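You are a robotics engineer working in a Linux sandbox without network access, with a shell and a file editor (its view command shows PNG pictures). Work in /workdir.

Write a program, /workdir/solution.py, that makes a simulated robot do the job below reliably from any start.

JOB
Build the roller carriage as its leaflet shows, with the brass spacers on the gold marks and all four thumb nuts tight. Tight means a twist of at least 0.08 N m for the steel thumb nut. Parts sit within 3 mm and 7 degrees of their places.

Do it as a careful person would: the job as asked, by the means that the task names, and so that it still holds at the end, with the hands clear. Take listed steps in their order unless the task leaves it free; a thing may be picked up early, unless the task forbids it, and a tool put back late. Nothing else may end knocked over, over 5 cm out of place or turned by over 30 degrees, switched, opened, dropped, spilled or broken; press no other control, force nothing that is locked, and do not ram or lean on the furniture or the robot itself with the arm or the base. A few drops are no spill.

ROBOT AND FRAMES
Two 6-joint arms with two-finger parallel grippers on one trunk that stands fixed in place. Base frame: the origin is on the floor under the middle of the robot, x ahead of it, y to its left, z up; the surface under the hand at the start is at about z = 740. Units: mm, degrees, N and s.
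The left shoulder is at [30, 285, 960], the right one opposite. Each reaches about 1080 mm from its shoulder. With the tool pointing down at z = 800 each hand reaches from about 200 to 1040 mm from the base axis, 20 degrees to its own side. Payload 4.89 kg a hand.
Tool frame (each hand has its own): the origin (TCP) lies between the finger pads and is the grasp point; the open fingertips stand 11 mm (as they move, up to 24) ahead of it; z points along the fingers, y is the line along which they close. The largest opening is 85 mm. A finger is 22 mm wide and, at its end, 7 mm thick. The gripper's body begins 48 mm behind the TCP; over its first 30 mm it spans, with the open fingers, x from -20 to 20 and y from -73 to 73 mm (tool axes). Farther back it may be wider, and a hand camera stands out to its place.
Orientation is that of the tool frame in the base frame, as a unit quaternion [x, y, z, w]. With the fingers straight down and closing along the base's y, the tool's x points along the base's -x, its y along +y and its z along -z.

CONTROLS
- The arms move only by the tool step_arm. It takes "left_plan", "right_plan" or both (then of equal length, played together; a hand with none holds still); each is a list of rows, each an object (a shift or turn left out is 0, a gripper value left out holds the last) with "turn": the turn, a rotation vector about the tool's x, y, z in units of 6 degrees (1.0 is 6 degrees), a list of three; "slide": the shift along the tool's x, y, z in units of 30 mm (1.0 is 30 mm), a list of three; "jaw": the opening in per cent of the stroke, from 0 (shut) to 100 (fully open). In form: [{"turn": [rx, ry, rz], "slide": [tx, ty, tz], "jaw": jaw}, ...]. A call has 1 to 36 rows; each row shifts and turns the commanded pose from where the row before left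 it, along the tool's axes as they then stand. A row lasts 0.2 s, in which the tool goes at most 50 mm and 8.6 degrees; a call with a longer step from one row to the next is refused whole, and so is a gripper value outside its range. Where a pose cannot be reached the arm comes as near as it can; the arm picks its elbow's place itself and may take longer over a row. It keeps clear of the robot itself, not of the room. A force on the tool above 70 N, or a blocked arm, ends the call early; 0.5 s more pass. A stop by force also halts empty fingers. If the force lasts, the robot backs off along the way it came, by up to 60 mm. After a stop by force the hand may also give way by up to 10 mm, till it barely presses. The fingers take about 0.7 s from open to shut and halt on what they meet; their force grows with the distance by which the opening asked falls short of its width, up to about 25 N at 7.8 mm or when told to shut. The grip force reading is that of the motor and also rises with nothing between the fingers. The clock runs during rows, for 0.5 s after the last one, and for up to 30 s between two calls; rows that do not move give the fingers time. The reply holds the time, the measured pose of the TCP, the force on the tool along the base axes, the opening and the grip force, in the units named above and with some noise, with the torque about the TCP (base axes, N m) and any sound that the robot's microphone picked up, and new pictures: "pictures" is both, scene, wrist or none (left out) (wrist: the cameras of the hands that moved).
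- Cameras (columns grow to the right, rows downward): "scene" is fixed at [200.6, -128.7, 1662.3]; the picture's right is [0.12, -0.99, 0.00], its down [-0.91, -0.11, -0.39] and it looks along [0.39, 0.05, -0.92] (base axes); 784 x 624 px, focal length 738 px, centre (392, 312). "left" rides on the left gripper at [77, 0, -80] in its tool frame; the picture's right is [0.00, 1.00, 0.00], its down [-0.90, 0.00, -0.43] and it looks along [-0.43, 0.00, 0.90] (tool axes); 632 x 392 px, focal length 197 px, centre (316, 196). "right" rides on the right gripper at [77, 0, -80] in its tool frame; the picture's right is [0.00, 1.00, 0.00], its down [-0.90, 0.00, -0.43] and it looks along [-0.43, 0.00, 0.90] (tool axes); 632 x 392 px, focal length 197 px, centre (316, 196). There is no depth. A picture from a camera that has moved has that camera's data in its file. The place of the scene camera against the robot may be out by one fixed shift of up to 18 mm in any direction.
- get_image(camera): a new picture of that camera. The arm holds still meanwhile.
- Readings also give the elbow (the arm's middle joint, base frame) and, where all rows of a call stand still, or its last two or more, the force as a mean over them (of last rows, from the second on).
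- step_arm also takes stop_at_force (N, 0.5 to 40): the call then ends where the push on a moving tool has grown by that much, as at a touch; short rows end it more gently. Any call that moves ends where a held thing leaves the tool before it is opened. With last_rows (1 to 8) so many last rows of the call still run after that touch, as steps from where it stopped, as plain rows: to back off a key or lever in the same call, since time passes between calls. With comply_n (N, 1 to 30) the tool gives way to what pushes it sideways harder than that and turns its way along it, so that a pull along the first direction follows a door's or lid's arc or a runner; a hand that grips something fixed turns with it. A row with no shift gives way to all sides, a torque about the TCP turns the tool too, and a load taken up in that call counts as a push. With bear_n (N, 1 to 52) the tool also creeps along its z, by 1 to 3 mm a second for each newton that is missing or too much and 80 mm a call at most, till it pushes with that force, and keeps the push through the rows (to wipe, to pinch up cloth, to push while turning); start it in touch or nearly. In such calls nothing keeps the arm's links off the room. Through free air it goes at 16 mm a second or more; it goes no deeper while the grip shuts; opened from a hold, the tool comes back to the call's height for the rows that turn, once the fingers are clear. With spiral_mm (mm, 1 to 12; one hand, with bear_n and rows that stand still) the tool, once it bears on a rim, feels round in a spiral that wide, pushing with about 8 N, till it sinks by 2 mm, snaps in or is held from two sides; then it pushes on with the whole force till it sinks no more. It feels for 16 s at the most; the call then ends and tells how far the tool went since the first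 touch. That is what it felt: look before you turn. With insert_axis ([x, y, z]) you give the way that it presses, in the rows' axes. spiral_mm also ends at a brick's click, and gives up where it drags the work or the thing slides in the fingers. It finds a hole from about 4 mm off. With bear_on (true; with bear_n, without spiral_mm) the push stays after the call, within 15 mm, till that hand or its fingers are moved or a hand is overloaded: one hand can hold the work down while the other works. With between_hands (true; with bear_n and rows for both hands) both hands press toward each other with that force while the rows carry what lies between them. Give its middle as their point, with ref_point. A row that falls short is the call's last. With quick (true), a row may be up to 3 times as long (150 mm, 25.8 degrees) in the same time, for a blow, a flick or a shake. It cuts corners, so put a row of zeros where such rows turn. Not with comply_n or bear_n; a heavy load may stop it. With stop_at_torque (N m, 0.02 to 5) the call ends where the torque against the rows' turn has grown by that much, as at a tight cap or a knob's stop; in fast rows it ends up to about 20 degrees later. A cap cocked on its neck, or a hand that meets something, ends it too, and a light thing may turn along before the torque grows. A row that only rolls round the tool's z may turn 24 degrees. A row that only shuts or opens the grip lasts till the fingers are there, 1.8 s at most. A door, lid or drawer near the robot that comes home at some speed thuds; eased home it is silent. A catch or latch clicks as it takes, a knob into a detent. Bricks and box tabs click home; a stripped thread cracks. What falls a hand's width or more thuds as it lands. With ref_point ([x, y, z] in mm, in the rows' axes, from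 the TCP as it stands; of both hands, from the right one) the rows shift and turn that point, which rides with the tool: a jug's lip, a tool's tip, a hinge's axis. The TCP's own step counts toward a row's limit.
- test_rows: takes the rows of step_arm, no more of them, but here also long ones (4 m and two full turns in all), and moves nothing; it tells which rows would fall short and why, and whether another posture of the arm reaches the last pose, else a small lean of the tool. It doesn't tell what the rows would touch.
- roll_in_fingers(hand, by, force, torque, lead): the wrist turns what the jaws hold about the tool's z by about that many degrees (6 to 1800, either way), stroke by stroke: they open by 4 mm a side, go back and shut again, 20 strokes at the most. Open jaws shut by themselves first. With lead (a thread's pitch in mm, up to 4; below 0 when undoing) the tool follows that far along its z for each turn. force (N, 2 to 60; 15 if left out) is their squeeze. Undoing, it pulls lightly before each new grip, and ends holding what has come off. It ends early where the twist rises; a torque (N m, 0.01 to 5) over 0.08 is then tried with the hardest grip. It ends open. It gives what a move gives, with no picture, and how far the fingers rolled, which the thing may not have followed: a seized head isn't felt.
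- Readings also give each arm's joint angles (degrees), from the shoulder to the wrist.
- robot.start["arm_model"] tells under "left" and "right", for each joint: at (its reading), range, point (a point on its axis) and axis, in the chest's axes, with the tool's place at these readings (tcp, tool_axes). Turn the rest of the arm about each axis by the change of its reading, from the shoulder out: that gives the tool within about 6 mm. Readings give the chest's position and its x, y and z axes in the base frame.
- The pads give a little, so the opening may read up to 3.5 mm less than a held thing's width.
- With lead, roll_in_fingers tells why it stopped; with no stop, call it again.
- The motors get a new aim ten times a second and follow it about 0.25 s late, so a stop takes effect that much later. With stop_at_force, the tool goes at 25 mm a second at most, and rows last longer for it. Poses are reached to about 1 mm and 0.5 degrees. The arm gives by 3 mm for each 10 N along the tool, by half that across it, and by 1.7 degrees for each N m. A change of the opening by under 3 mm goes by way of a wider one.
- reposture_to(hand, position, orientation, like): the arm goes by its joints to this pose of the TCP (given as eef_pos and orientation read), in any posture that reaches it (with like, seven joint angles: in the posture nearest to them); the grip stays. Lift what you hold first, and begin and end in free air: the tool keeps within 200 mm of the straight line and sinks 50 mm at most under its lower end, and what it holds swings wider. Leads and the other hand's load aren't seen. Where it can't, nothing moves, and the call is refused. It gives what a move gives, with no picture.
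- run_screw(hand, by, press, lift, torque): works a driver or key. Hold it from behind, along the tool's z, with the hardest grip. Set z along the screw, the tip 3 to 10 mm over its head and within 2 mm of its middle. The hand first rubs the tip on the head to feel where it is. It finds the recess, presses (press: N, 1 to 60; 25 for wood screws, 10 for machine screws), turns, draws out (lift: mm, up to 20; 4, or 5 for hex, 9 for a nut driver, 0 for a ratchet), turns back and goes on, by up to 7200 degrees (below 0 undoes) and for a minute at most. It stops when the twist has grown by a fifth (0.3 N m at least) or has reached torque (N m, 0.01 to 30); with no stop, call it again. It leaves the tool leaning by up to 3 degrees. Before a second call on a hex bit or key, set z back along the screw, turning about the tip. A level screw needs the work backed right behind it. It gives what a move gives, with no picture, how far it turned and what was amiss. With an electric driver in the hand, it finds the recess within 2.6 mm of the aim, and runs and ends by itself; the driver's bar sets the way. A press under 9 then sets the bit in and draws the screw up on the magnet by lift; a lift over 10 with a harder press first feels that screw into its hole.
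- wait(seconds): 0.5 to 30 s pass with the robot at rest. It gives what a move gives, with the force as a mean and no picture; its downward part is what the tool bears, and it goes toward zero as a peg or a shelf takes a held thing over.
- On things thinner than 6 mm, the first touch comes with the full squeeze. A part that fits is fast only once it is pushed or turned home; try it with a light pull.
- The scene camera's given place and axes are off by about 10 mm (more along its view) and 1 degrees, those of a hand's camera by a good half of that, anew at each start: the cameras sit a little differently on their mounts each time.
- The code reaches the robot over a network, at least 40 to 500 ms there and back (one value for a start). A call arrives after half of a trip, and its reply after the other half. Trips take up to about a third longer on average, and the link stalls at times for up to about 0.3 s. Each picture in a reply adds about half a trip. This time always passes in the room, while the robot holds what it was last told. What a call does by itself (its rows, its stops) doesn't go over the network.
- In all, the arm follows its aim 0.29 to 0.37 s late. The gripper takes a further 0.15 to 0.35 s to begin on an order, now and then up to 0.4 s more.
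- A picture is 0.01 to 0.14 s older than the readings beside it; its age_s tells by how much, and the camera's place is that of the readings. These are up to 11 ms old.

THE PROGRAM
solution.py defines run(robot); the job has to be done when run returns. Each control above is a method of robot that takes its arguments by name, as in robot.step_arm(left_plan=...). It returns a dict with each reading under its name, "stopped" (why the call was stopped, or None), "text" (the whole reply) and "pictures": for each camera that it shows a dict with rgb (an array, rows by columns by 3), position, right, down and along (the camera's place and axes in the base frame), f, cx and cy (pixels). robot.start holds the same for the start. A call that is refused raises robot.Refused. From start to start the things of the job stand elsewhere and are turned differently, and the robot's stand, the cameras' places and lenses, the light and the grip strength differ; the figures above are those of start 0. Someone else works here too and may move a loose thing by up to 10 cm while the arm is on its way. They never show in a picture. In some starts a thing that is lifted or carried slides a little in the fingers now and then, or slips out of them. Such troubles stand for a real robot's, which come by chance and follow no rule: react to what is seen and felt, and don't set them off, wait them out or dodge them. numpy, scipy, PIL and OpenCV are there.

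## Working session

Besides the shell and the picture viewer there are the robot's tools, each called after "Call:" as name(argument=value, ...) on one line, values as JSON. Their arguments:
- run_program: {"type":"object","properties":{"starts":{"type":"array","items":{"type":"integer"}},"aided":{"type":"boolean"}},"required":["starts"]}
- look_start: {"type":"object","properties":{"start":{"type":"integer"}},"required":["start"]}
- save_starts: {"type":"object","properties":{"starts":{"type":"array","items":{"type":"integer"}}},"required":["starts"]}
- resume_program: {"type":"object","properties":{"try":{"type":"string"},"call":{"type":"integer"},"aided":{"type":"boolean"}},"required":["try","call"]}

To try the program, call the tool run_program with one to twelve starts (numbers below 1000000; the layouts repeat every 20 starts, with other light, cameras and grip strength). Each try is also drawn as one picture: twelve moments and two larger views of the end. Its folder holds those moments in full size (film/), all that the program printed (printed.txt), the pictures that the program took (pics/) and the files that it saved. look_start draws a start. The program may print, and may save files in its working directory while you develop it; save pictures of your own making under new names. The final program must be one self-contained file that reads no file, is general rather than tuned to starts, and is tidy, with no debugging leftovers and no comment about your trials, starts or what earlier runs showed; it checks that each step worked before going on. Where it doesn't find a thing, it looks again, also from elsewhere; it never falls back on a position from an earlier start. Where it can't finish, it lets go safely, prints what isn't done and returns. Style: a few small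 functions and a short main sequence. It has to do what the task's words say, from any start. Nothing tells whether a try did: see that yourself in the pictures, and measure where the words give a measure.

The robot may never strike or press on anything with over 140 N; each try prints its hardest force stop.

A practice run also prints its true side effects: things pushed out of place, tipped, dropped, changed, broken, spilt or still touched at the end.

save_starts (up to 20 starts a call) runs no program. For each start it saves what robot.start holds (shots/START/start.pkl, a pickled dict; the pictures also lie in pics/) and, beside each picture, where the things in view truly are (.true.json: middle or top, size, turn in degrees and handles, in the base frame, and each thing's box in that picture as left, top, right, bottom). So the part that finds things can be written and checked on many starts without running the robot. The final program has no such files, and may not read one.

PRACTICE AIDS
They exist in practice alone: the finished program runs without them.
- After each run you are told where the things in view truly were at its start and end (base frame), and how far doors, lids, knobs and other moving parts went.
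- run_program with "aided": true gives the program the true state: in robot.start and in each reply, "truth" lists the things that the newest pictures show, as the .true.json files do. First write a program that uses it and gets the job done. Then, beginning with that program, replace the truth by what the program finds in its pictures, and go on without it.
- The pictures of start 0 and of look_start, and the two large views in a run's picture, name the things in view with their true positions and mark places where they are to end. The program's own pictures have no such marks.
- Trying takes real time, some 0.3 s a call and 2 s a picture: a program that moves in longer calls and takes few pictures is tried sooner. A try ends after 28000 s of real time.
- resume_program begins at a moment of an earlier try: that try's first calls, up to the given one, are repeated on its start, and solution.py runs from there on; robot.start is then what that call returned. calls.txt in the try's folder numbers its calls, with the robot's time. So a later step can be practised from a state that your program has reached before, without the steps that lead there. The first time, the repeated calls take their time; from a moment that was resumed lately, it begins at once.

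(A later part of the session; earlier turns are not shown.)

```bash
cd /workdir; wc -l dev/vision.py dev/motion.py dev/job.py; cat dev/job.py
```

```text
  445 dev/vision.py
  164 dev/motion.py
  508 dev/job.py
 1117 total
from motion import *

# ---------------------------------------------------------------- finding things

TRAVEL = STUD_TOP + 12  # height of the fingertips over the bench on the way
LOOKOUTS = [((430, 0), 0), ((610, 0), 20), ((520, -200), 15), ((520, 200), 15), ((330, -100), 0)]  # place, lean
CAMERA_OFFSET = 77.0
CALIBRATION_POSES = [  # yaw, lean, cant; the plate's middle from the fingertips, in the tool's axes
    ((-50, 0, 0), (57, 60, 86)), ((-100, 0, 0), (57, 0, 64)), ((-30, 0, 15), (57, 0, 86)), ((20, 18, 0), (57, 0, 96)),
    ((70, 0, -15), (57, 0, 86)), ((140, 0, 0), (57, 0, 64)), ((80, 0, 0), (57, -60, 86))]


class Workplace:
    """The hands and what they have seen: the bench, the plate and the loose parts."""

    def __init__(self, robot):
        self.hands = [Hand(robot, side) for side in ARM_BASES]
        self.hand = self.hands[0]
        self.bench_z = NOMINAL_BENCH_Z
        self.spots = np.empty((0, 2))  # places where the bench is bare
        self.plate = None
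        self.parts = []
        self.mounted = []  # steps of the leaflet
        self.trails = {}  # for each kind of part, the places where one may have been lost
        self.misses = []  # where the hand has gone for a part in vain since it last got one

    def on_plate(self, xy):
        return self.plate.xy + turned(xy, self.plate.yaw)

    def close_up(self, xy):
        """Look for the plate from above that place. Gives the picture, or None if it isn't in it."""
        self.hand.travel(self.hand.reaching(xy + (72, 0), self.bench_z + 160, 0))
        view = self.hand.look()
        plate = find_plate(view, self.bench_z, self.plate)
        self.plate = plate or self.plate
        return plate and view

    def survey(self):
        """Look over the bench from high up till the plate is found. Gives a close picture of it."""
        guesses, bare = [], False
        for xy, lean in LOOKOUTS:
            self.hand.travel(pose(xy, CLEAR_Z, 0, lean))
            view = self.hand.look()
            rgb, grid = view.from_above((600, 0), self.bench_z, 600, 5)
            bare |= ndimage.binary_erosion(is_bench(rgb), iterations=3)
            self.spots = grid[::8, ::8][bare[::8, ::8]]
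            guesses = sorted(guesses + [spot_plate(view, self.bench_z)], key=lambda guess: guess[0])
            if len(guesses) > 1 and (view := self.close_up(guesses.pop()[1])):
                return view
        raise Trouble("the plate is nowhere to be seen")

    def calibrate_camera(self):
        """Learn how the working hand's camera sits, from views of the plate from all sides."""
        hand = self.hand
        mirror = np.sign(-hand.base[1])
        hand.open_to(0)
        for _ in range(3):
            views = [self.plate and self.close_up(self.plate.xy) or self.survey()]
            for angles, offset in CALIBRATION_POSES:
                goal = pose(self.plate.xy, self.bench_z + PLATE_THICKNESS, *np.multiply(angles, (mirror, 1, mirror)))
                goal[:3] -= attitude(goal).apply(np.multiply(offset, (1, mirror, 1)))
                hand.move(goal)
                views.append(hand.look())
            mount, bench_z, xy, yaw = calibrate(views, self.plate, self.bench_z)
            plates = [fit_plate(view, xy, yaw, bench_z) for view in views]
            if np.median([plate.support for plate in plates]) > 0.25 and all(
                    distance(plate.xy, xy) < 1.5 for plate in plates):
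                hand.mount, self.bench_z, self.plate.xy, self.plate.yaw = mount, bench_z, xy, yaw
                return
        raise Trouble("the views of the plate don't agree")

    def hand_for(self, xy):
        """The hand to work there, ready for it and with the other one out of its way."""
        best = min(self.hands, key=lambda hand: max(distance(xy, hand.base), UPRIGHT_REACH))
        if best is not self.hand:
            self.hand.park()
            self.hand = best
        if best.mount is None:
            self.calibrate_camera()
        return best

    def look_over(self, place):
        """Bring the hand above a place on the plate, square to it and with the camera over it. Gives the picture."""
        hand, xy = self.hand, self.on_plate(place)
        outward = [place * (1, 0), place * (0, 1)] if place[1] else [(0, -1), (0, 1)]
        aside = min((wrapped(self.plate.yaw + bearing(way) - hand.facing(xy)) for way in outward), key=abs)
        _, _, z, _, lean, _ = pose(xy, self.bench_z, 0) if hand.taken_at is None else hand.taken_at
        hand.travel(pose(xy, z + TRAVEL, hand.facing(xy) + aside, lean), step=30)
        hand.settle()
        return hand.look()

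    def check_plate(self, place):
        """Measure the plate anew from above that place, or else from farther off. Gives the picture from the place."""
        view = self.look_over(place)
        plate = max((fit_plate(view, self.plate.xy, self.plate.yaw, self.bench_z, REACHES[first:]) for first in (0, 2)),
                    key=lambda seen: seen.support)
        if plate.support > 0.25:
            self.plate = plate
            return view
        if not self.close_up(self.plate.xy):
            self.survey()
        return self.look_over(place)

    def solids(self):
        """The plate, then all that is known to be on it and around it."""
        plate = self.plate
        return ([Solid(outline, plate.xy, plate.yaw, PLATE_THICKNESS) for outline in [PLATE_RIM] + GOLD_MARKS]
                + [Solid(circle(4, stud), plate.xy, plate.yaw, STUD_TOP) for stud in STUDS]
                + [Solid(step.kind.edges[-1], self.on_plate(step.place), plate.yaw, step.seat + step.kind.height)
                   for step in self.mounted]
                + [Solid(part.kind.edges[-1], part.xy, part.yaw, part.kind.height) for part in self.parts])

    def misses_at(self, xy):
        return sum(distance(xy, miss) < 10 for miss in self.misses)

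    def note_parts(self, view, centre, half):
        """Remember the flat parts in the picture, but none that leans on the plate or has been missed twice."""
        kinds = dict.fromkeys(step.kind for step in LEAFLET[len(self.mounted):])
        seen = [part for part in find_parts(view, kinds, centre, half, self.bench_z)
                if self.misses_at(part.xy) < 2 and not self.solids()[0].covers(part.rim(-3)).any()]
        self.parts = seen + [old for old in self.parts if all(distance(old.xy, new.xy) > 14 for new in seen)]
        return seen

    def note_trail(self, kind, places):
        self.trails[kind] = [*self.trails.get(kind, []), *places]

    def off_trail(self, kind, xy):
        return np.min([distance(xy, place) for place in self.trails.get(kind, [self.plate.xy])], axis=0)

    def strays(self, view, kind):
        """What may be a lost part in the picture. Only the small ones roll far."""
        return [stray for stray in find_strays(view, kind, self.solids(), self.bench_z)
                if self.off_trail(kind, stray.xy) < (90 if kind in (ROLLER, BAR) else 400)
                and self.misses_at(stray.xy) < 5]

    def examine(self, view, kind):
        """Look straight down on what may be a lost part in the picture. Gives the first that lies awry, or None."""
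        for guess in self.strays(view, kind) if kind in self.trails else []:
            hand = self.hand_for(guess.xy)
            yaw = hand.homeward(guess.xy)
            hand.travel(pose(guess.xy + CAMERA_OFFSET * heading(yaw), self.bench_z + TRAVEL + 15, yaw))
            close = hand.look()
            self.note_parts(close, guess.xy, 100)
            for stray in self.strays(close, kind):
                if distance(stray.xy, guess.xy) < 30:
                    return stray

    def stray_on_plate(self, kind):
        return self.examine(self.close_up(self.plate.xy) or self.survey(), kind)

    def search(self, kind, askew):
        """Pictures of the whole bench, beginning where such a part is most likely to be."""
        spots = self.spots[distance(self.spots, self.plate.xy) < 520]
        while len(spots):
            spot = spots[self.off_trail(kind, spots).argmin()]
            hand = self.hand if distance(spot, self.hand.base) < UPRIGHT_REACH + 60 else self.hand_for(spot)
            hand.travel(hand.reaching(spot, self.bench_z + 136, hand.facing(spot) + askew) + pose((0, 0), 0, 0, 8))
            view = hand.look()
            yield view
            spots = spots[(distance(spots, spot) > 45) & ~view.shows_well(raised(spots, self.bench_z))]
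        yield self.close_up(self.plate.xy) or self.survey()
        self.misses.clear()  # with nothing better in sight, those places deserve another try

    def locate(self, kind):
        """A loose part of that kind, in whatever position. If none is known, the bench is searched twice over."""
        views = (view for askew in (0, 40) for view in self.search(kind, askew))
        while not (known := [part for part in self.parts if part.kind is kind]):
            if not (view := next(views, None)):
                raise Failure(f"no {kind.name} is to be seen")
            self.note_parts(view, view.eye, 260)
            if stray := self.examine(view, kind):
                return stray
        return max(known, key=lambda part: part.support)


# ---------------------------------------------------------------- taking parts from the bench

def grip_pose(work, hand, view, part):
    """The yaw, and the shift along the fingers' width, that leave the most room for the hand around the part."""
    kind, facing = part.kind, hand.facing(part.xy)
    tips = [(x, side * (kind.width / 2 + y), 2) for x in range(-12, 13, 4) for y in range(7, 22, 3) for side in (-1, 1)]
    knuckles = [(x, side * (kind.width / 2 + y), 36) for x in range(-20, 21, 5) for y in range(5, 46, 5)
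                for side in (-1, 1)]
    line_of_sight = [(-x, y, STUD_TOP) for x in (45, 60) for y in (-15, 0, 15)]
    underside = np.array(knuckles + tips + line_of_sight)
    leeway = max(9, 0.6 * kind.radius) if part.awry else 6
    options = np.array([(facing + wrapped(part.yaw + turn - facing, 180), shift)
                        for turn in range(0, 180, 10) for shift in np.linspace(-leeway, leeway, 7)])
    places = np.array([part.xy + turned(underside[:, :2] + (shift, 0), yaw) for yaw, shift in options])
    below, (yaws, shifts) = heights(work.solids(), places), options.T
    unknown = (below == 0) & ~is_bench(view.colours(raised(places, work.bench_z)))
    askew = abs(wrapped(part.yaw + 90 - yaws, 180 if part.awry else kind.symmetry or 10))
    cost = ((below > part.ground + underside[:, 2]).sum(1) / 10 + unknown[:, len(knuckles):].mean(1)
            + 0.06 * abs(shifts) / leeway + (askew if kind is BAR else 0.4 * (askew > 1))
            + abs(yaws - facing) / (900 if distance(part.xy, hand.base) < UPRIGHT_REACH else 100))
    return options[cost.argmin()]


def look_at(work, hand, part):
    """See the part afresh from where the hand is. Gives the picture and the new sighting."""
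    view = hand.look()
    work.parts.remove(part)
    for seen in work.note_parts(view, part.xy, 120):
        if seen.kind is part.kind and distance(seen.xy, part.xy) < 8:
            return view, seen
    raise Trouble(f"the {part.kind.name} isn't as it was seen before")


def drag_free(work, hand, view, part):
    """Press the shut fingers on a part that they can't get around and draw it into the open; that ends the try."""
    way = max(circle(25).points, key=lambda way: is_bench(view.colours(raised(part.rim(20) + way, work.bench_z))).sum())
    hand.rise_to(work.bench_z + 25)
    hand.open_to(0)
    hand.lower_to(work.bench_z + 2)
    hand.shift(z=-1.5)
    hand.move(hand.aim + pose(way, 0, 0), step=3, stop_at_force=2 * TOUCH)
    raise Trouble(f"the {part.kind.name} had to be drawn clear")


def pick(work, hand, part):
    """Grip a part that lies flat on the bench. Gives a picture of its surroundings and the part as last seen."""
    facing = hand.facing(part.xy)
    yaw = facing + wrapped(part.yaw + 90 - facing, part.kind.symmetry or 10)
    hand.travel(hand.reaching(part.xy, work.bench_z + TRAVEL, yaw))
    view, part = look_at(work, hand, part)
    yaw, shift = grip_pose(work, hand, view, part)
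    hand.travel(hand.reaching(part.xy + shift * heading(yaw), work.bench_z + 30, yaw), step=12)
    close_view, closer = look_at(work, hand, part)
    if part.kind is NUT and is_upturned(close_view, closer, top := work.bench_z + NUT.height):
        closer.xy, closer.turns = fit(close_view, NUT.edges[:1], closer.xy, 0, top, REACHES[2:]).xy, 2
    yaw += wrapped(closer.yaw - part.yaw, 60) if part.kind.symmetry else 0
    hand.move(hand.reaching(closer.xy + shift * heading(yaw), work.bench_z + 22, yaw), step=3)
    low = work.bench_z + 2.2 + 11 * heading(hand.aim[4])[1]
    if hand.lower_to(low, step=2.5) and hand.at[2] > low + 2.5:
        drag_free(work, hand, view, closer)
    work.parts.remove(closer)
    hand.grip(part.kind)
    return view, closer


def pick_stray(work, hand, part):
    """Grip a part that lies awry, as deep down as the fingers get. Gives the same as pick."""
    view = hand.look()
    yaw, shift = grip_pose(work, hand, view, part)
    hand.travel(hand.reaching(part.xy + shift * heading(yaw), work.bench_z + TRAVEL, yaw))
    hand.settle()
    if hand.lower_to(work.bench_z + part.ground + 2, step=3):
        hand.shift(z=1)
        hand.open_to(0)
        if hand.opening < 3:
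            drag_free(work, hand, view, part)
    hand.grip(part.kind, anyhow=True)
    if hand.shift(z=6, step=0.6, stop_at_force=3):
        hand.release()
        raise Trouble(f"what looked like a {part.kind.name} isn't loose")
    return view, part


def free_spot(work, hand, view, part):
    """A bare spot near the part, far from the bench's edges, where nothing is in the way of a leaning hand."""
    rgb, xy = view.from_above(part.xy, work.bench_z, 240, 3)
    room = 3 * ndimage.distance_transform_edt(np.pad(is_bench(rgb), 1))[1:-1:3, 1:-1:3].ravel()
    xy = xy[::3, ::3].reshape(-1, 2)
    inland = (distance(xy[:, None], work.spots) < 150).sum(1)
    plate = np.array([turned(work.plate.xy - spot, -hand.homeward(spot)) for spot in xy])
    behind = np.array([distance(spot - 130 * heading(hand.homeward(spot)), work.spots).min() for spot in xy])
    cramped = (abs(plate) < (250, 135)).all(1) | (behind > 40)
    unfit = (cramped & (part.turns > 0)) | (abs(distance(xy, hand.base) - 630) > 200)
    return xy[(2 * room.clip(0, part.kind.radius + 32) + inland - distance(xy, part.xy) / 10 - 50 * unfit).argmax()]


def tip_over(work, hand, part):
    """Give the part between the open fingers quarter turns: take it leaning one way, let it go leaning the other."""
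    xy, yaw = hand.aim[:2], hand.aim[3]
    for _ in range(part.turns):
        hand.move(pose(xy + 5 * heading(yaw), work.bench_z + 14, yaw, 30))
        hand.lower_to(work.bench_z + 6.5, step=1.5)
        hand.grip(part.kind, anyhow=True)
        hand.shift(z=12, step=6)
        hand.move(pose(xy, hand.aim[2], yaw, -60), swing=5)
        hand.lower_to(work.bench_z + 11, step=1.5)
        hand.release(FINGER_ROOM + 14)
        xy = xy - 3 * heading(yaw)


def set_right(work, hand, view, part):
    """Carry the part just gripped to a free spot and stand it up there."""
    spot = free_spot(work, hand, view, part)
    hand.rise_to(work.bench_z + TRAVEL)
    hand.travel(pose(spot, work.bench_z + 35, hand.homeward(spot), hand.aim[4]), step=30)
    hand.lower_to(work.bench_z + 2)
    hand.release()
    work.note_trail(part.kind, [spot])
    if part.kind is BAR:  # brush over it, in case it stands on edge
        hand.rise_to(work.bench_z + 15)
        hand.move(hand.aim + pose(25 * heading(hand.aim[3] + 90), 0, 0), step=4)
    else:
        tip_over(work, hand, part)
    hand.move(pose(hand.aim, work.bench_z + TRAVEL, hand.aim[3]))


def fetch(work, kind, stray):
    """Take up a part of that kind, the right way up, once the stray one (if any) is on the bench again."""
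    for _ in range(6):
        part, stray = stray or work.locate(kind), None
        hand = work.hand_for(part.xy)
        hand.open_to(kind.width + FINGER_ROOM)
        try:
            view, part = (pick_stray if part.awry else pick)(work, hand, part)
        except Trouble:
            work.misses.append(part.xy)
            raise
        work.misses.clear()
        if not (part.awry or part.turns):
            return hand.rise_to(hand.at[2] + TRAVEL)
        print(f"Putting a fallen {kind.name} right.")
        set_right(work, hand, view, part)
    raise Trouble(f"the {kind.name} doesn't stand up")


# ---------------------------------------------------------------- putting parts on

@dataclass
class Step:
    kind: Kind
    place: np.ndarray  # in the plate's axes
    seat: float        # height of the part's underside over the bench

    @property
    def viewpoint(self):
        """The place from above which it is looked at. Right over its own, a bar would hide the plate's rim."""
        return self.place * (0.7 if self.kind is BAR else 1)


LEAFLET = ([Step(ROUND, stud, 10) for stud in STUDS[:2]] + [Step(BRASS, stud, 10) for stud in STUDS[2:]]
           + [Step(ROLLER, stud, 22) for stud in STUDS] + [Step(BAR, stud * (1, 0), 34) for stud in STUDS[::2]]
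           + [Step(NUT, stud, 49) for stud in STUDS])


def held_part(work, hand, view, kind):
    """Where the picture shows the part in the fingers."""
    top = hand.at[2] - hand.taken_at[2] + work.bench_z + kind.height
    guesses = [(hand.at[:2], hand.at[3] + 90)] + [(seen.xy, seen.yaw) for seen in matches(view, kind, hand.at, 12, top)]
    part = max((fit(view, kind.edges, xy, yaw, top) for xy, yaw in guesses), key=lambda seen: seen.support)
    if not hand.holds(kind) or part.support < 0.3:
        raise Trouble(f"the {kind.name} has slipped")
    return part


def line_up(work, hand, step):
    """Bring the held part's hole, or a bar's two, just above the studs, with the part square to the plate."""
    view = work.check_plate(step.viewpoint)
    part = held_part(work, hand, view, step.kind)
    turn = wrapped(work.plate.yaw - part.yaw, step.kind.symmetry) if step.kind.symmetry else 0
    xy = work.on_plate(step.place) + turned(hand.at[:2] - part.xy, turn)
    hand.move(pose(xy, hand.taken_at[2] + STUD_TOP + 8, hand.at[3] + turn, hand.aim[4]), step=1.5, swing=2)


def slide_on(hand, step):
    """Lower the held part to its seat; false if it must be lined up anew. It is eased off a rim, then felt past it."""
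    start, seat = hand.aim, hand.taken_at[2] + step.seat
    for attempt in range(7):
        if not (hand.lower_to(seat - 4.5, step=1.5) if step.kind is NUT else hand.lower_to(seat - 7, step=2.5)):
            raise Trouble(f"the {step.kind.name} finds no seat")
        if hand.at[2] > hand.taken_at[2] + STUD_TOP + 1.5:  # it meets the stud early: it has slid down in the fingers
            hand.taken_at[2] = hand.at[2] - STUD_TOP
            break
        if attempt == 3 and hand.at[2] > seat + 5:
            hand.feel_in()
        if distance(hand.at, start) > 5:  # it has gone down beside the stud
            break
        if hand.at[2] <= seat + 5:
            return True
        hand.shift(z=1.5, step=0.6)
    if hand.shift(z=start[2] - hand.aim[2], step=2, stop_at_force=TOUCH):
        hand.lose(f"the {step.kind.name} is stuck on its stud")
    return False


def check_placed(work, step):
    """Look whether the part just let go has stayed in its place."""
    view = work.check_plate(step.viewpoint)
    xy = work.on_plate(step.place)
    seen = fit(view, step.kind.edges[-1:], xy, work.plate.yaw, work.bench_z + step.seat + step.kind.height)
    if seen.support < 0.25 or distance(seen.xy, xy) > 2.5:
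        work.hand.lost_along = [xy]
        raise Trouble(f"the {step.kind.name} isn't seen in its place")
    return seen


def is_seated(work, step):
    """Feel whether a part that got away over its place has landed in it."""
    hand = work.hand_for(work.on_plate(step.place))
    hand.open_to(step.kind.width + 10)
    work.look_over(step.place)
    if hand.lower_to(work.bench_z + step.seat + 3, step=3):
        return False
    hand.open_to(0)
    seated = hand.holds(step.kind)
    hand.release(10)
    return seated


def mount(work, step):
    """Fetch a part and put it in its place. If one has just been lost, the plate is checked for it first."""
    lost_along, work.hand.lost_along, stray = work.hand.lost_along, None, None
    if lost_along is not None:
        work.note_trail(step.kind, lost_along)
        stray = work.stray_on_plate(step.kind)
        if not stray and distance(lost_along[-1], work.on_plate(step.place)) < 40 and is_seated(work, step):
            return
        let_go(work)
    fetch(work, step.kind, stray)
    for _ in range(3):
        line_up(work, work.hand, step)
        if slide_on(work.hand, step):
            work.hand.release(10)
            let_go(work)
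            return check_placed(work, step)
    raise Trouble(f"the {step.kind.name} doesn't go on")


def let_go(work):
    """Lift the working hand off the work, after it has put what it still holds back where that was."""
    hand, back = work.hand, work.hand.taken_at
    hand.rise_to(work.bench_z + TRAVEL, step=12)
    if back is not None:
        hand.travel(pose(back, back[2] + 25, *back[3:]), step=30)
        hand.lower_to(back[2], step=3)
        hand.release()
        hand.rise_to(work.bench_z + TRAVEL)


# ---------------------------------------------------------------- tightening

STROKE = 300.0      # degrees that the wrist turns a nut in one grip
PITCH = 1.0
THREAD_TURNS = 6
TIGHT = 0.18        # N m


def regrip_nut(hand, xy, z, yaw, opening):
    hand.open_to(NUT.width + 9)
    if hand.aim[4:].any():
        hand.move(pose(xy, z, hand.aim[3]))
    hand.move(pose(xy, z, yaw), swing=23.5)
    hand.open_to(opening)


def tighten(work, step):
    """Run the nut down stroke by stroke, then turn it slowly with a hard grip till it resists."""
    hand = work.hand_for(work.on_plate(step.place))
    hand.open_to(NUT.width + 9)
    work.check_plate(step.place)
    xy, z = work.on_plate(step.place), work.bench_z + step.seat - 1
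    hand.move(pose(xy, work.bench_z + STUD_TOP + 8, hand.aim[3]), step=2)
    if hand.lower_to(z, step=3):
        raise Trouble("the fingers don't get around the thumb nut")
    run_down = 0
    for _ in range(14):
        regrip_nut(hand, xy, z, hand.facing(xy) + STROKE / 2, NUT.width - 4)
        start = hand.at[3]
        hand.shift(z=-PITCH * STROKE / 360, yaw=-STROKE, swing=23.5, stop_at_torque=0.09)
        run_down += start - hand.at[3]
        if run_down > 360 * THREAD_TURNS - 120:
            break
    resisted = 0
    for _ in range(8):
        regrip_nut(hand, xy, z, hand.facing(xy), 0)
        resisted += hand.shift(yaw=-105, swing=3, stop_at_torque=TIGHT) and hand.holds(NUT)
        if resisted == 2:
            break
    hand.open_to(NUT.width + 9)
    if resisted < 2:
        raise Trouble("the thumb nut doesn't get tight")


# ---------------------------------------------------------------- the job

def insist(action, work, step, tries):
    for _ in range(tries):
        try:
            let_go(work)
            return action(work, step)
        except Trouble as trouble:
            print(f"Trying again: {trouble}.")
    raise Failure(f"{tries} tries with the {step.kind.name} were in vain")


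def run(robot):
    work, steps = Workplace(robot), list(LEAFLET)
    try:
        for hand in reversed(work.hands):
            hand.rise_to(CLEAR_Z)
        work.hands[1].park()
        work.calibrate_camera()
        while steps:
            insist(mount, work, steps[0], tries=12)
            work.mounted.append(steps[0])
            if steps[0].kind is NUT:
                insist(tighten, work, steps[0], tries=3)
            steps.pop(0)
    except (Trouble, Failure, robot.Refused) as reason:
        print(f"Stopped: {reason}. Not done: {', '.join(step.kind.name for step in steps)}.")
    with suppress(Trouble, robot.Refused):
        let_go(work)
    with suppress(Trouble, robot.Refused):
        work.hand.park()
```

```bash
cd /workdir; cat dev/motion.py; cat dev/vision.py
```

```text
from vision import *

# ---------------------------------------------------------------- moving

FINGERTIP = np.array([0.0, 0.0, 24.0])  # from the TCP, in the tool's axes
POINTING_DOWN = Rotation.from_quat([0, 1, 0, 0])
ARM_BASES = {"right": (60.0, -420.0), "left": (60.0, 420.0)}
UPRIGHT_REACH = 885.0  # from an arm's base, with the fingers straight down
WRIST_LENGTH = 280.0
CLEAR_Z = 1076.0  # fingertips above everything on the bench
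TOUCH = 5.0  # N
FINGER_ROOM = 16.0  # how much wider than a part the fingers open to take it
EMPTY = 9.0  # fingers closer than this hold no part
ASTRAY = 15.0  # a hand that ends farther than this from its aim has been given another by the robot


class Trouble(Exception):
    """A step didn't work, but may do so when it is begun anew."""


class Failure(Exception):
    """The job can't be finished."""


def pose(xy, z, yaw, lean=0.0, cant=0.0):
    """A hand's pose: the point between its fingertips, its yaw, and how far the fingers point ahead and aside."""
    return np.array([xy[0], xy[1], z, yaw, lean, cant], float)


def attitude(at):
    return Rotation.from_euler("ZYX", at[3:] * [1, -1, -1], degrees=True) * POINTING_DOWN


def row(start, end):
    """The row of step_arm that leads from one pose to the next."""
    turn = attitude(start).inv() * attitude(end)
    slide = attitude(start).inv().apply(end[:3] - start[:3]) + FINGERTIP - turn.apply(FINGERTIP)
    return {"slide": (slide / 30).round(6).tolist(), "turn": (turn.as_rotvec(degrees=True) / 6).round(6).tolist()}


class Hand:
    """One arm. aim is the pose it was last told, at the pose it measures."""

    def __init__(self, robot, side):
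        self.robot, self.side, self.base = robot, side, np.array(ARM_BASES[side])
        self.mount = None
        self.taken_at = None  # the pose in which it took the part that it holds
        self.lost_along = None  # the way on which it has just lost one
        self.read(robot.start)
        self.aim = self.at

    def read(self, reply):
        self.tcp = np.array(reply[f"{self.side}_eef_pos"], float)
        self.opening, self.joints = reply[f"{self.side}_gripper_width"], reply[f"{self.side}_joint angles"]
        rotation = Rotation.from_quat(reply[f"{self.side}_orientation"])
        yaw, lean, cant = (rotation * POINTING_DOWN.inv()).as_euler("ZYX", degrees=True) * [1, -1, -1]
        tip = self.tcp + rotation.apply(FINGERTIP)
        self.at = pose(tip, tip[2], self.facing(tip) + wrapped(yaw - self.facing(tip)), lean, cant)

    def facing(self, xy):
        """The yaw there at which the wrist is mid-way in its range and the camera is on the robot's side."""
        return bearing(xy[:2] - self.base)

    def homeward(self, xy):
        """A yaw there that heads past the robot on this arm's side, with the camera on the far side."""
        return self.facing(xy) + 135 * np.sign(self.base[1])

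    def reaching(self, xy, z, yaw):
        """The pose there, with no more lean than it takes to reach so far."""
        lean = np.degrees(max(distance(xy, self.base) - UPRIGHT_REACH, 0) / WRIST_LENGTH)
        return pose(xy, z, yaw, min(lean / max(heading(yaw - self.facing(xy))[0], 0.5), 25))

    def send(self, rows, goal=None, **options):
        reply = self.robot.step_arm(**{f"{self.side}_plan": rows}, **options)
        self.read(reply)
        goal = self.aim if goal is None else goal
        if "row's line" in (reply["stopped"] or ""):
            goal = pose(self.aim, self.at[2], *self.aim[3:])
        elif reply["stopped"] or "out of reach" in reply["text"] or np.linalg.norm(goal[:3] - self.at[:3]) > ASTRAY:
            goal = self.at
        self.aim = goal
        if self.taken_at is not None and self.opening < EMPTY:
            self.lose("the part has slipped out of the fingers")
        return reply

    def lose(self, reason):
        """Give the held part up for lost. The fingers open, since they may have shut on a stud in its stead."""
        self.lost_along = np.linspace(self.taken_at[:2], self.at[:2], 12)
        self.release()
        raise Trouble(reason)

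    def settle(self):
        """Give the aim as an absolute pose, so that the errors of relative rows don't add up."""
        rotation = attitude(self.aim)
        position = self.aim[:3] - rotation.apply(FINGERTIP)
        with suppress(self.robot.Refused):
            self.read(self.robot.reposture_to(hand=self.side, position=position.tolist(),
                                              orientation=rotation.as_quat().tolist(), like=self.joints))

    def move(self, goal, step=45.0, swing=7.5, **stop):
        """Go straight to a pose, by step mm and swing degrees a row. True if the stop asked for ended the move."""
        span = goal - self.aim
        count = int(max(np.linalg.norm(span[:3]) / step, np.linalg.norm(span[3:]) / swing)) + 1
        path = np.linspace(self.aim, goal, count + 1)
        for first in range(1, count + 1, 36):
            leg = [self.aim, *path[first:first + 36]]
            stopped = self.send([row(*pair) for pair in zip(leg, leg[1:])], leg[-1], **stop)["stopped"]
            if stopped and "left the tool" in stopped:  # late news of a loss that is already known
                return self.move(goal, step, swing, **stop)
            if stopped and not stop:
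                raise Trouble(stopped)
            if stopped:
                return True
        return False

    def shift(self, z=0.0, yaw=0.0, **options):
        return self.move(self.aim + pose((0, 0), z, yaw), **options)

    def rise_to(self, z, step=20.0):
        if z > self.aim[2] + 2:
            self.shift(z=z - self.aim[2], step=step)

    def travel(self, goal, step=45.0):
        """Go up, across and down to a pose."""
        self.rise_to(goal[2], step)
        if self.aim[2] > goal[2] + 20:
            self.move(pose(goal, self.aim[2], *goal[3:]), step)
        self.move(goal, step)

    def lower_to(self, z, step=2.0):
        """Go straight down; true if it touched something on the way."""
        return self.shift(z=z - self.aim[2], step=step, stop_at_force=TOUCH)

    def feel_in(self):
        """Let the held part feel its way down from the rim that it stands on."""
        self.send([{}], bear_n=6, spiral_mm=3, insert_axis=attitude(self.at).inv().apply(-UP).tolist())
        self.aim = self.at

    def open_to(self, width):
        self.send([{"jaw": min(width / 0.85, 100)}])

    def holds(self, kind, anyhow=False):
        """Whether the opening is that of such a part, held across its width or anyhow."""
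        if anyhow:
            return EMPTY < self.opening < np.hypot(kind.width, kind.height) + 3
        return -2 < self.opening - kind.width < 3

    def grip(self, kind, anyhow=False):
        self.open_to(0)
        if not self.holds(kind, anyhow):
            self.release()
            raise Trouble(f"the fingers missed the {kind.name}")
        self.taken_at = pose(self.aim, self.at[2], *self.aim[3:])

    def release(self, room=FINGER_ROOM):
        self.taken_at = None
        self.open_to(self.opening + room)

    def look(self):
        picture = self.send([{}], pictures="wrist")["pictures"][self.side]
        return View(picture, self.tcp, self.mount)

    def park(self):
        self.travel(pose(self.base + (280, 0), CLEAR_Z, 0))
"""Builds the roller carriage: spacers, rollers and bars go on the plate's studs, then four thumb nuts are tightened.

One hand works at a time, guided by its own camera, which it first calibrates on the plate. Each part is found on the
bench, measured once more in the fingers, and lowered till it is felt on its seat. A part that gets away is sought,
stood up if need be, and taken anew. Lengths are in mm, angles in degrees.
"""
from contextlib import suppress
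from dataclasses import dataclass, replace

import cv2
import numpy as np
from scipy import ndimage
from scipy.linalg import eigvalsh
from scipy.optimize import least_squares
from scipy.spatial.transform import Rotation

# ---------------------------------------------------------------- the kit

NOMINAL_BENCH_Z = 740.0
PLATE_HALF = np.array([58.0, 62.0])
PLATE_THICKNESS = 10.0
STUDS = np.array([[-34.0, -40.0], [-34.0, 40.0], [34.0, -40.0], [34.0, 40.0]])  # plain pair, then gold pair
STUD_TOP = 60.0
GOLD_RADIUS = 13.0
UP = np.array([0.0, 0.0, 1.0])
LIGHT, GREEN = (0.3, 0.5, 0.2), (-1.4, 2.0, -0.6)


def heading(degrees):
    """Level unit vector(s) at that angle from the base's x."""
    angle = np.radians(degrees)
    return np.stack([np.cos(angle), np.sin(angle)], axis=-1)


def turned(xy, degrees):
    c, s = heading(degrees)
    return np.asarray(xy) @ np.array([[c, s], [-s, c]])


def bearing(xy):
    return np.degrees(np.arctan2(xy[1], xy[0]))


def wrapped(degrees, period=360.0):
    return (degrees + period / 2) % period - period / 2


def raised(xy, z):
    """Level coordinates with a height added."""
    xy = np.asarray(xy, float)
    return np.concatenate([xy, np.broadcast_to(z, xy.shape[:-1])[..., None]], axis=-1)


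def distance(a, b):
    return np.linalg.norm(np.asarray(a)[..., :2] - np.asarray(b)[..., :2], axis=-1)


@dataclass
class Edge:
    """A closed edge, depth under a top face. rising: the mix of red, green and blue that grows outward, if known."""
    points: np.ndarray
    normals: np.ndarray
    rising: tuple = None
    depth: float = 0.0

    def around(self, xy, yaw, margin=0.0):
        """Its points in the base frame, moved outward by margin."""
        return xy + turned(self.points + margin * self.normals, yaw)


def circle(radius, centre=(0.0, 0.0), **traits):
    normals = heading(np.linspace(0, 360, int(12 + 4 * radius), endpoint=False))
    return Edge(centre + radius * normals, normals, **traits)


def polygon(apothems, half_sides, **traits):
    points, normals = [], []
    for k, (apothem, half) in enumerate(zip(apothems, half_sides)):
        angle = 360 * k / len(apothems)
        along = np.linspace(-0.85 * half, 0.85 * half, int(5 + half / 2))
        points.append(apothem * heading(angle) + np.outer(along, heading(angle + 90)))
        normals.append(np.tile(heading(angle), (len(along), 1)))
    return Edge(np.vstack(points), np.vstack(normals), **traits)


@dataclass(eq=False)
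class Kind:
    name: str
    width: float     # between the fingers
    height: float
    radius: float    # of the circle around it
    symmetry: float  # the least turn that maps it on itself; 0 if it is round
    edges: list      # the outline last


BORE = circle(4.2, rising=LIGHT)
ROUND = Kind("round spacer", 16.2, 12, 8, 0, [BORE, circle(7.9)])
BRASS = Kind("brass spacer", 17, 12, 10, 60, [BORE, polygon([8.4] * 6, [4.4] * 6)])
ROLLER = Kind("guide roller", 31.7, 12, 16, 0, [BORE, circle(9.0), circle(16.1, depth=2.5)])
BAR = Kind("bridge bar", 22, 9, 53, 180,
           [circle(4.4, (0, y), rising=LIGHT) for y in (-40, 40)] + [polygon([11, 52] * 2, [52, 11] * 2)])
NUT = Kind("thumb nut", 19.7, 14, 10, 0, [circle(3.1, rising=LIGHT), circle(9.7)])
PLATE_RIM = polygon(np.tile(PLATE_HALF, 2), np.tile(PLATE_HALF[::-1], 2), rising=GREEN, depth=1.0)
GOLD_MARKS = [circle(GOLD_RADIUS, stud) for stud in STUDS[2:]]


# ---------------------------------------------------------------- seeing

BENCH_RGB = np.array([95.0, 122.0, 107.0])
REACHES = (10, 6, 3, 1.8, 1.2)  # how far from its supposed place the plate's rim is sought, round by round
OPPONENT = np.array([[0.3, -1.5, 0.0], [0.5, 1.5, 1.0], [0.2, 0.0, -1.0]])


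def greenness(rgb):
    """About 1 on the bench, lit or shaded, 0 on grey things and below 0 on warm ones."""
    return (rgb[..., 1] - 0.7 * rgb[..., 0] - 0.3 * rgb[..., 2]) / (rgb.sum(-1) + 10) / 0.07


def warmth(rgb):
    """About 0 on grey things, 0.3 on gold and 0.5 on orange."""
    return (rgb[..., 0] - rgb[..., 2]) / (rgb.sum(-1) + 10)


def is_bench(rgb):
    return (greenness(rgb) > 0.45) & (warmth(rgb) < 0.08)


def is_plate(rgb):
    return ~is_bench(rgb) & (warmth(rgb) < 0.1) & (rgb[..., 1] > 0) & (rgb[..., 1] < BENCH_RGB[1])


def is_orange(rgb):
    return greenness(rgb) < -1


def is_brassy(rgb):
    return (warmth(rgb) > 0.06) & ~is_orange(rgb)


def is_grey(rgb):
    return (warmth(rgb) <= 0.06) & ~is_bench(rgb)


def white_balanced(rgb):
    """The picture scaled so that the green bench has its usual colour."""
    rgb = rgb.astype(np.float32)
    soft = cv2.blur(rgb, (5, 5))[::4, ::4].reshape(-1, 3)
    soft = soft[(warmth(soft) < 0.1) & (soft[:, 1] > 35)]
    green = greenness(soft)
    bench = soft[green >= np.percentile(green, 95) - 0.35]
    return rgb * (BENCH_RGB / np.median(bench, axis=0)).astype(np.float32)


class View:
    """A hand picture with the camera's pose. mount: its shift from the TCP and its twist, in its own axes."""

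    def __init__(self, picture, tcp, mount):
        self.rgb = white_balanced(picture["rgb"])
        self.focal = picture["f"]
        self.centre = np.array([picture["cx"], picture["cy"]]) - 0.5
        self.stated_axes = np.array([picture["right"], picture["down"], picture["along"]]).T
        self.tcp = np.array(tcp, float)
        self.remount(np.r_[(picture["position"] - self.tcp) @ self.stated_axes, 0, 0, 0] if mount is None else mount)

    def remount(self, mount):
        self.mount = mount
        self.eye = self.tcp + self.stated_axes @ mount[:3]
        self.axes = self.stated_axes @ Rotation.from_rotvec(mount[3:], degrees=True).as_matrix()

    def pixels(self, points):
        local = (points - self.eye) @ self.axes
        return self.centre + self.focal * local[..., :2] / np.maximum(local[..., 2:], 1e-3)

    def on_plane(self, pixels, z):
        rays = raised((pixels - self.centre) / self.focal, 1.0) @ self.axes.T
        return self.eye[:2] + rays[..., :2] * ((z - self.eye[2]) / rays[..., 2])[..., None]

    def colours(self, points):
        """The colours seen at a list or grid of points; black outside the picture."""
        uv = np.clip(self.pixels(points), -9, 9999).astype(np.float32).reshape(len(points), -1, 2)
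        return cv2.remap(self.rgb, uv, None, cv2.INTER_CUBIC).clip(0).reshape(points.shape)

    def shows_well(self, points):
        """Which points are near, well inside the picture and clear of the fingers."""
        u, v = (self.pixels(points) - self.centre).T
        return (abs(u) < 230) & (v > -165) & (v < 10) & (distance(points, self.eye) < 220)

    def from_above(self, centre, z, half, cell):
        """A square of the level plane at z, redrawn as a map: its colours and their coordinates."""
        steps = np.arange(-half, half + cell / 2, cell)
        xy = np.stack(np.meshgrid(centre[0] + steps, centre[1] + steps), axis=-1)
        return self.colours(raised(xy, z)), xy


def trace(view, points, normals, reach, rising):
    """How far along each normal the picture's edge lies from its point; NaN where there is none."""
    cell = 0.1 if reach < 3 else 0.3
    steps = np.arange(-reach - 8 * cell, reach + 8.5 * cell, cell)
    rgb = view.colours(points[:, None] + raised(normals, 0.0)[:, None] * steps[:, None])
    tones = (rgb @ rising).clip(10) if rising else rgb @ OPPONENT
    slope = ndimage.gaussian_filter1d(tones, 3, axis=1, order=1)[:, 8:-8] / cell
    strength = slope if rising else np.linalg.norm(slope, axis=2)
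    peak = strength.argmax(axis=1)
    clear = (peak > 0) & (peak < strength.shape[1] - 1) & (strength.max(axis=1) > 4) & (rgb.sum(2).min(1) > 0)
    gaps = steps[8:-8][peak]
    if rising is GREEN:
        clear &= is_plate(view.colours(points + raised(normals * (gaps[:, None] - 2.5), 0.0)))
    return np.where(clear, gaps, np.nan)


def placed(edge, view, xy, yaw, z):
    """The edge's points and normals in the base frame. Of the plate, it is the outline as the camera sees it."""
    points, normals = edge.around(xy, yaw), turned(edge.normals, yaw)
    depth = edge.depth
    if edge is PLATE_RIM:
        depth = np.where(((view.eye[:2] - points) * normals).sum(1) > 0, PLATE_THICKNESS - depth, depth)
    return raised(points, z - depth), normals


@dataclass(eq=False)
class Sighting:
    xy: np.ndarray
    yaw: float
    support: float      # the share of its edges seen where they should be, in the direction where it is least
    growth: np.ndarray  # by how much each edge looks wider than it should
    kind: Kind = None
    awry: bool = False  # whether it lies otherwise than flat on the bench
    ground: float = 0   # height of what it lies on
    turns: int = 0      # quarter turns that it takes to stand it up

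    def rim(self, margin):
        return self.kind.edges[-1].around(self.xy, self.yaw, margin)


def fit(view, edges, xy, yaw, z, reaches=(1.8, 1.2, 1.0), firmness=2.0):
    """Shift and turn a top face at height z till its edges lie on those of the picture."""
    xy, growth = np.array(xy, float), np.zeros(len(edges))
    for reach in reaches:
        rows, gaps = [], []
        for k, edge in enumerate(edges):
            points, normals = placed(edge, view, xy, yaw, z)
            lever = (turned(points[:, :2] - xy, 90) * normals).sum(1) * np.radians(1)
            rows.append(np.column_stack([normals, lever, np.tile(np.eye(len(edges))[k], (len(points), 1))]))
            points += raised(normals * growth[k], 0.0)
            gaps.append(growth[k] + trace(view, points, normals, reach, edge.rising))
        rows, gaps = np.vstack(rows), np.nan_to_num(np.concatenate(gaps), nan=1e3)
        stiffness, change = np.diag([0.1, 0.1, 1e-4] + [firmness] * len(edges)), np.zeros(rows.shape[1])
        for scale in np.geomspace(reach, reach / 3, 6):
            weighted = rows.T / (1 + ((gaps - rows @ change) / scale) ** 2) ** 2
            change = np.linalg.solve(weighted @ rows + stiffness, weighted @ gaps)
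        xy, yaw, growth = xy + change[:2], yaw + change[2], change[3:]
    pixel = np.linalg.norm(view.eye - raised(xy, z)) / view.focal
    agrees, normals = abs(gaps - rows @ change) < 0.25 + 0.25 * pixel, rows[:, :2]
    support = eigvalsh(normals[agrees].T @ normals[agrees], normals.T @ normals)[0]
    return Sighting(xy, yaw, support, growth)


def fit_plate(view, xy, yaw, bench_z, reaches=REACHES, firmness=1e3):
    return fit(view, [PLATE_RIM], xy, yaw, bench_z + PLATE_THICKNESS, reaches, firmness)


def spot_plate(view, bench_z):
    """The picture's best likeness of a plate with bench all round it: how good it is, its middle, a side's yaw."""
    rgb, xy = view.from_above(view.tcp, bench_z + PLATE_THICKNESS, 450, 3)
    bench = is_bench(rgb).astype(np.float32)
    body = (is_plate(rgb) | is_orange(rgb)).astype(np.float32)
    window = xy[:67, :67] - xy[33, 33]
    guesses = []
    for yaw in range(0, 90, 5):
        out = abs(turned(window, -yaw)).max(-1) - PLATE_HALF.mean()
        inside, around = out < -4, (out > 4) & (out < 14)
        score = cv2.filter2D(body, -1, inside / inside.sum()) * cv2.filter2D(bench, -1, around / around.sum())
        guesses.append((score.max(), xy.reshape(-1, 2)[score.argmax()], yaw))
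    return max(guesses, key=lambda guess: guess[0])


def find_plate(view, bench_z, former=None):
    """The plate in a close picture, or None. Its yaw points to the gold marks, or follows a former sighting's."""
    _, middle, yaw = spot_plate(view, bench_z)
    plate = max((fit_plate(view, middle, yaw + turn, bench_z, firmness=2) for turn in (0, 90)),
                key=lambda seen: seen.support)
    if plate.support < 0.25:
        return None
    if former:
        plate.yaw = former.yaw + wrapped(plate.yaw - former.yaw, 180)
        return plate
    rings = plate.xy + turned(STUDS[:, None] + circle(0.7 * GOLD_RADIUS).points, plate.yaw)
    gold = (warmth(view.colours(raised(rings, bench_z + PLATE_THICKNESS))) > 0.12).reshape(2, -1).mean(1)
    plate.yaw += 180 * (gold[0] > gold[1])
    return plate if abs(gold[0] - gold[1]) > 0.35 else None


def calibrate(views, plate, bench_z):
    """From several views of the plate: the camera's mount, the bench's height, the plate's place and yaw."""
    guess = solution = np.r_[views[0].mount, bench_z, plate.xy, plate.yaw]
    leeway = np.r_[[8] * 3, [2] * 3, 5, [1e3] * 3]

    def misfit(state, marks):
        gaps = [(state - guess) / leeway * 0.2]
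        for view, edge, found, pixels in marks:
            view.remount(state[:6])
            points, normals = placed(edge, view, state[7:9], state[9], state[6] + PLATE_THICKNESS)
            seen = view.on_plane(pixels, points[found, 2])
            gaps.append(((seen - points[found, :2]) * normals[found]).sum(1))
        return np.concatenate(gaps)

    for reaches in ((20, 12, 7, 4), (3, 1.5), (1.5,)):
        marks, top = [], solution[6] + PLATE_THICKNESS
        for view in views:
            view.remount(solution[:6])
            seen = fit_plate(view, solution[7:9], solution[9], solution[6], reaches, firmness=2)
            for edge in [PLATE_RIM] + GOLD_MARKS:
                points, normals = placed(edge, view, seen.xy, seen.yaw, top)
                gaps = trace(view, points, normals, 1.5 * reaches[-1], edge.rising)
                found = ~np.isnan(gaps)
                marks.append((view, edge, found, view.pixels((points + raised(normals * gaps[:, None], 0.0))[found])))
        solution = least_squares(misfit, solution, args=(marks,), loss="cauchy", f_scale=reaches[-1] / 5).x
    return solution[:6], solution[6], solution[7:9], solution[9]


def edge_directions(rgb):
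    """The direction of the edge in each cell of a map as a doubled angle (cos, sin), fading where it is plain."""
    tones = cv2.GaussianBlur(np.log(rgb + 20) @ OPPONENT.astype(np.float32), (0, 0), 0.7)
    down, across = np.gradient(tones, axis=(0, 1))
    slope = across + 1j * down
    return (slope ** 2).sum(2) / ((abs(slope) ** 2).sum(2) + 0.04 ** 2)


def likeness(directions, edges, yaw):
    """How well the edges, turned by yaw, agree with the map's around each of its millimetre cells."""
    points = turned(np.vstack([edge.points for edge in edges]), yaw).round().astype(int)
    normals = turned(np.vstack([edge.normals for edge in edges]), yaw) @ [1, 1j]
    half = abs(points).max()
    stencil = np.zeros((2 * half + 1,) * 2, np.complex64)
    np.add.at(stencil, (points[:, 1] + half, points[:, 0] + half), normals ** 2 / len(points))
    return cv2.filter2D(directions.real, -1, stencil.real) + cv2.filter2D(directions.imag, -1, stencil.imag)


def matches(view, kind, centre, half, z):
    """Where, in a square around centre, the picture shows the top of such a part at height z."""
    rgb, xy = view.from_above(centre, z, int(half + kind.radius + 3), 1)
    directions = edge_directions(rgb)
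    yaws = np.arange(0, kind.symmetry or 1, 150 / kind.radius)
    scores = np.array([likeness(directions, kind.edges, yaw) for yaw in yaws])
    best = scores.max(0) * (abs(xy - centre[:2]).max(2) <= half)
    found = []
    for cell in zip(*np.nonzero((best == ndimage.maximum_filter(best, 15)) & (best > 0.42))):
        seen = fit(view, kind.edges, xy[cell], yaws[scores[(slice(None), *cell)].argmax()], z)
        seen.kind = kind
        seen.support = (seen.support + best[cell]) / 2 - 0.3 * (abs(seen.growth) - 0.5).clip(0).sum()
        found.append(seen)
    return found


def looks_right(view, part, top):
    """Whether the part's top has the colour of its kind, and the bench or its tape shows beside it."""
    beside = view.colours(raised(part.rim(3), top))
    face = np.median(view.colours(raised(part.xy + circle(6).points, top)), axis=0)
    coloured = {BAR: True, BRASS: is_brassy(face)}.get(part.kind, warmth(face) < 0.06 and greenness(face) < 0.6)
    return coloured and np.mean(greenness(beside) > 0.45) > 0.3


def is_upturned(view, nut, top):
    """Whether a close picture shows a thumb nut's collar in place of its even top."""
    light = ndimage.uniform_filter1d(view.colours(raised(nut.xy + circle(6.5).points, top)) @ LIGHT, 3, mode="wrap")
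    return nut.support - 4 * light.std() / light.mean() < 0.42


def find_parts(view, kinds, centre, half, bench_z):
    """The parts of those kinds that lie flat on the bench in a square around centre."""
    parts = []
    found = [seen for kind in kinds for seen in matches(view, kind, centre, half, bench_z + kind.height)
             if seen.support > 0.55 and looks_right(view, seen, bench_z + kind.height)]
    for seen in sorted(found, key=lambda seen: -seen.support):
        if all(distance(seen.xy, part.xy) > 14 for part in parts):
            parts.append(seen)
    return parts


@dataclass
class Solid:
    """Something that stands on the bench: its outline and how high it reaches."""
    outline: Edge
    xy: np.ndarray
    yaw: float
    height: float

    def covers(self, xy):
        limits = (self.outline.points * self.outline.normals).sum(1)
        return (turned(xy - self.xy, -self.yaw) @ self.outline.normals.T < limits).all(-1)

    def silhouette(self, view, bench_z, margin):
        rim = self.outline.around(self.xy, self.yaw, margin)
        corners = view.pixels(np.vstack([raised(rim, bench_z + z) for z in (min(self.height, 10), self.height)]))
        hull = cv2.convexHull(corners.clip(-9999, 9999).round().astype(np.int32))
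        return cv2.fillConvexPoly(np.zeros(view.rgb.shape[:2], np.uint8), hull, 1) > 0


def heights(solids, xy):
    return np.max([solid.height * solid.covers(xy) for solid in solids], axis=0)


def loose_patches(view, kind, solids, bench_z):
    """The pixels of each patch in that kind's colour that lies amid bench or plate and is none of the known solids."""
    plate, *known = solids
    free, ground = np.ones(view.rgb.shape[:2], bool), is_bench(view.rgb) | plate.silhouette(view, bench_z, 0)
    for solid in known:
        ground |= (shape := solid.silhouette(view, bench_z, 1.5))
        if (solid.outline is BAR.edges[-1]) == (kind is BAR):
            free &= ~shape
    light = view.rgb @ LIGHT
    black = light[plate.silhouette(view, bench_z, -3) & free & is_plate(view.rgb)]
    grey = is_grey(view.rgb) & (light > 1.3 * (np.percentile(black, 80) if len(black) else 45))
    coloured = {BAR: is_orange(view.rgb), BRASS: is_brassy(view.rgb)}.get(kind, grey)
    patches, count = ndimage.label(ndimage.binary_opening(ndimage.binary_fill_holes(coloured & free), iterations=2))
    for patch in (patches == label + 1 for label in range(count)):
        if ground[ndimage.binary_dilation(patch, iterations=6) & ~patch].mean() > 0.4:
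            yield np.argwhere(patch)[:, ::-1]


def find_on_gold(view, plate, bench_z):
    """Brass spacers that stand beside a stud on its gold mark, where their colour doesn't show."""
    studs = plate.xy + turned(STUDS[2:], plate.yaw)
    return [replace(seen, awry=True, ground=PLATE_THICKNESS)
            for seen in matches(view, BRASS, plate.xy, 80, bench_z + PLATE_THICKNESS + BRASS.height)
            if seen.support > 0.6 and 9 < distance(studs, seen.xy).min() < 25]


def find_strays(view, kind, solids, bench_z):
    """Patches with the colour and size of such a part in any position, on the bench or on top of the solids."""
    strays = find_on_gold(view, solids[0], bench_z) if kind is BRASS else []
    for pixels in loose_patches(view, kind, solids, bench_z):
        for ground in sorted({0, *(solid.height for solid in solids)}, reverse=True):
            spread = view.on_plane(pixels, bench_z + ground + 10)
            if np.median(heights(solids, spread[::7])) >= ground:
                break
        xy, sides, yaw = cv2.minAreaRect(spread.astype(np.float32))
        middle = raised(xy, bench_z + ground + 10)
        slant = np.linalg.norm(view.eye - middle) / (view.eye - middle)[2]
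        longest = (1.05 * np.hypot(2 * kind.radius, kind.height) + 1) * slant * (1.25 if kind is BAR else 1)
        if view.shows_well(middle) and min(sides) > 0.8 * kind.height and 1.2 * kind.radius < max(sides) < longest:
            yaw += 90 * ((sides[0] < sides[1]) != (kind is BAR))
            toppled = min(sides) < (kind.width + kind.height) / 2
            strays.append(Sighting(middle[:2], yaw, 0, np.sort(sides), kind, True, ground, int(toppled)))
    return strays
```

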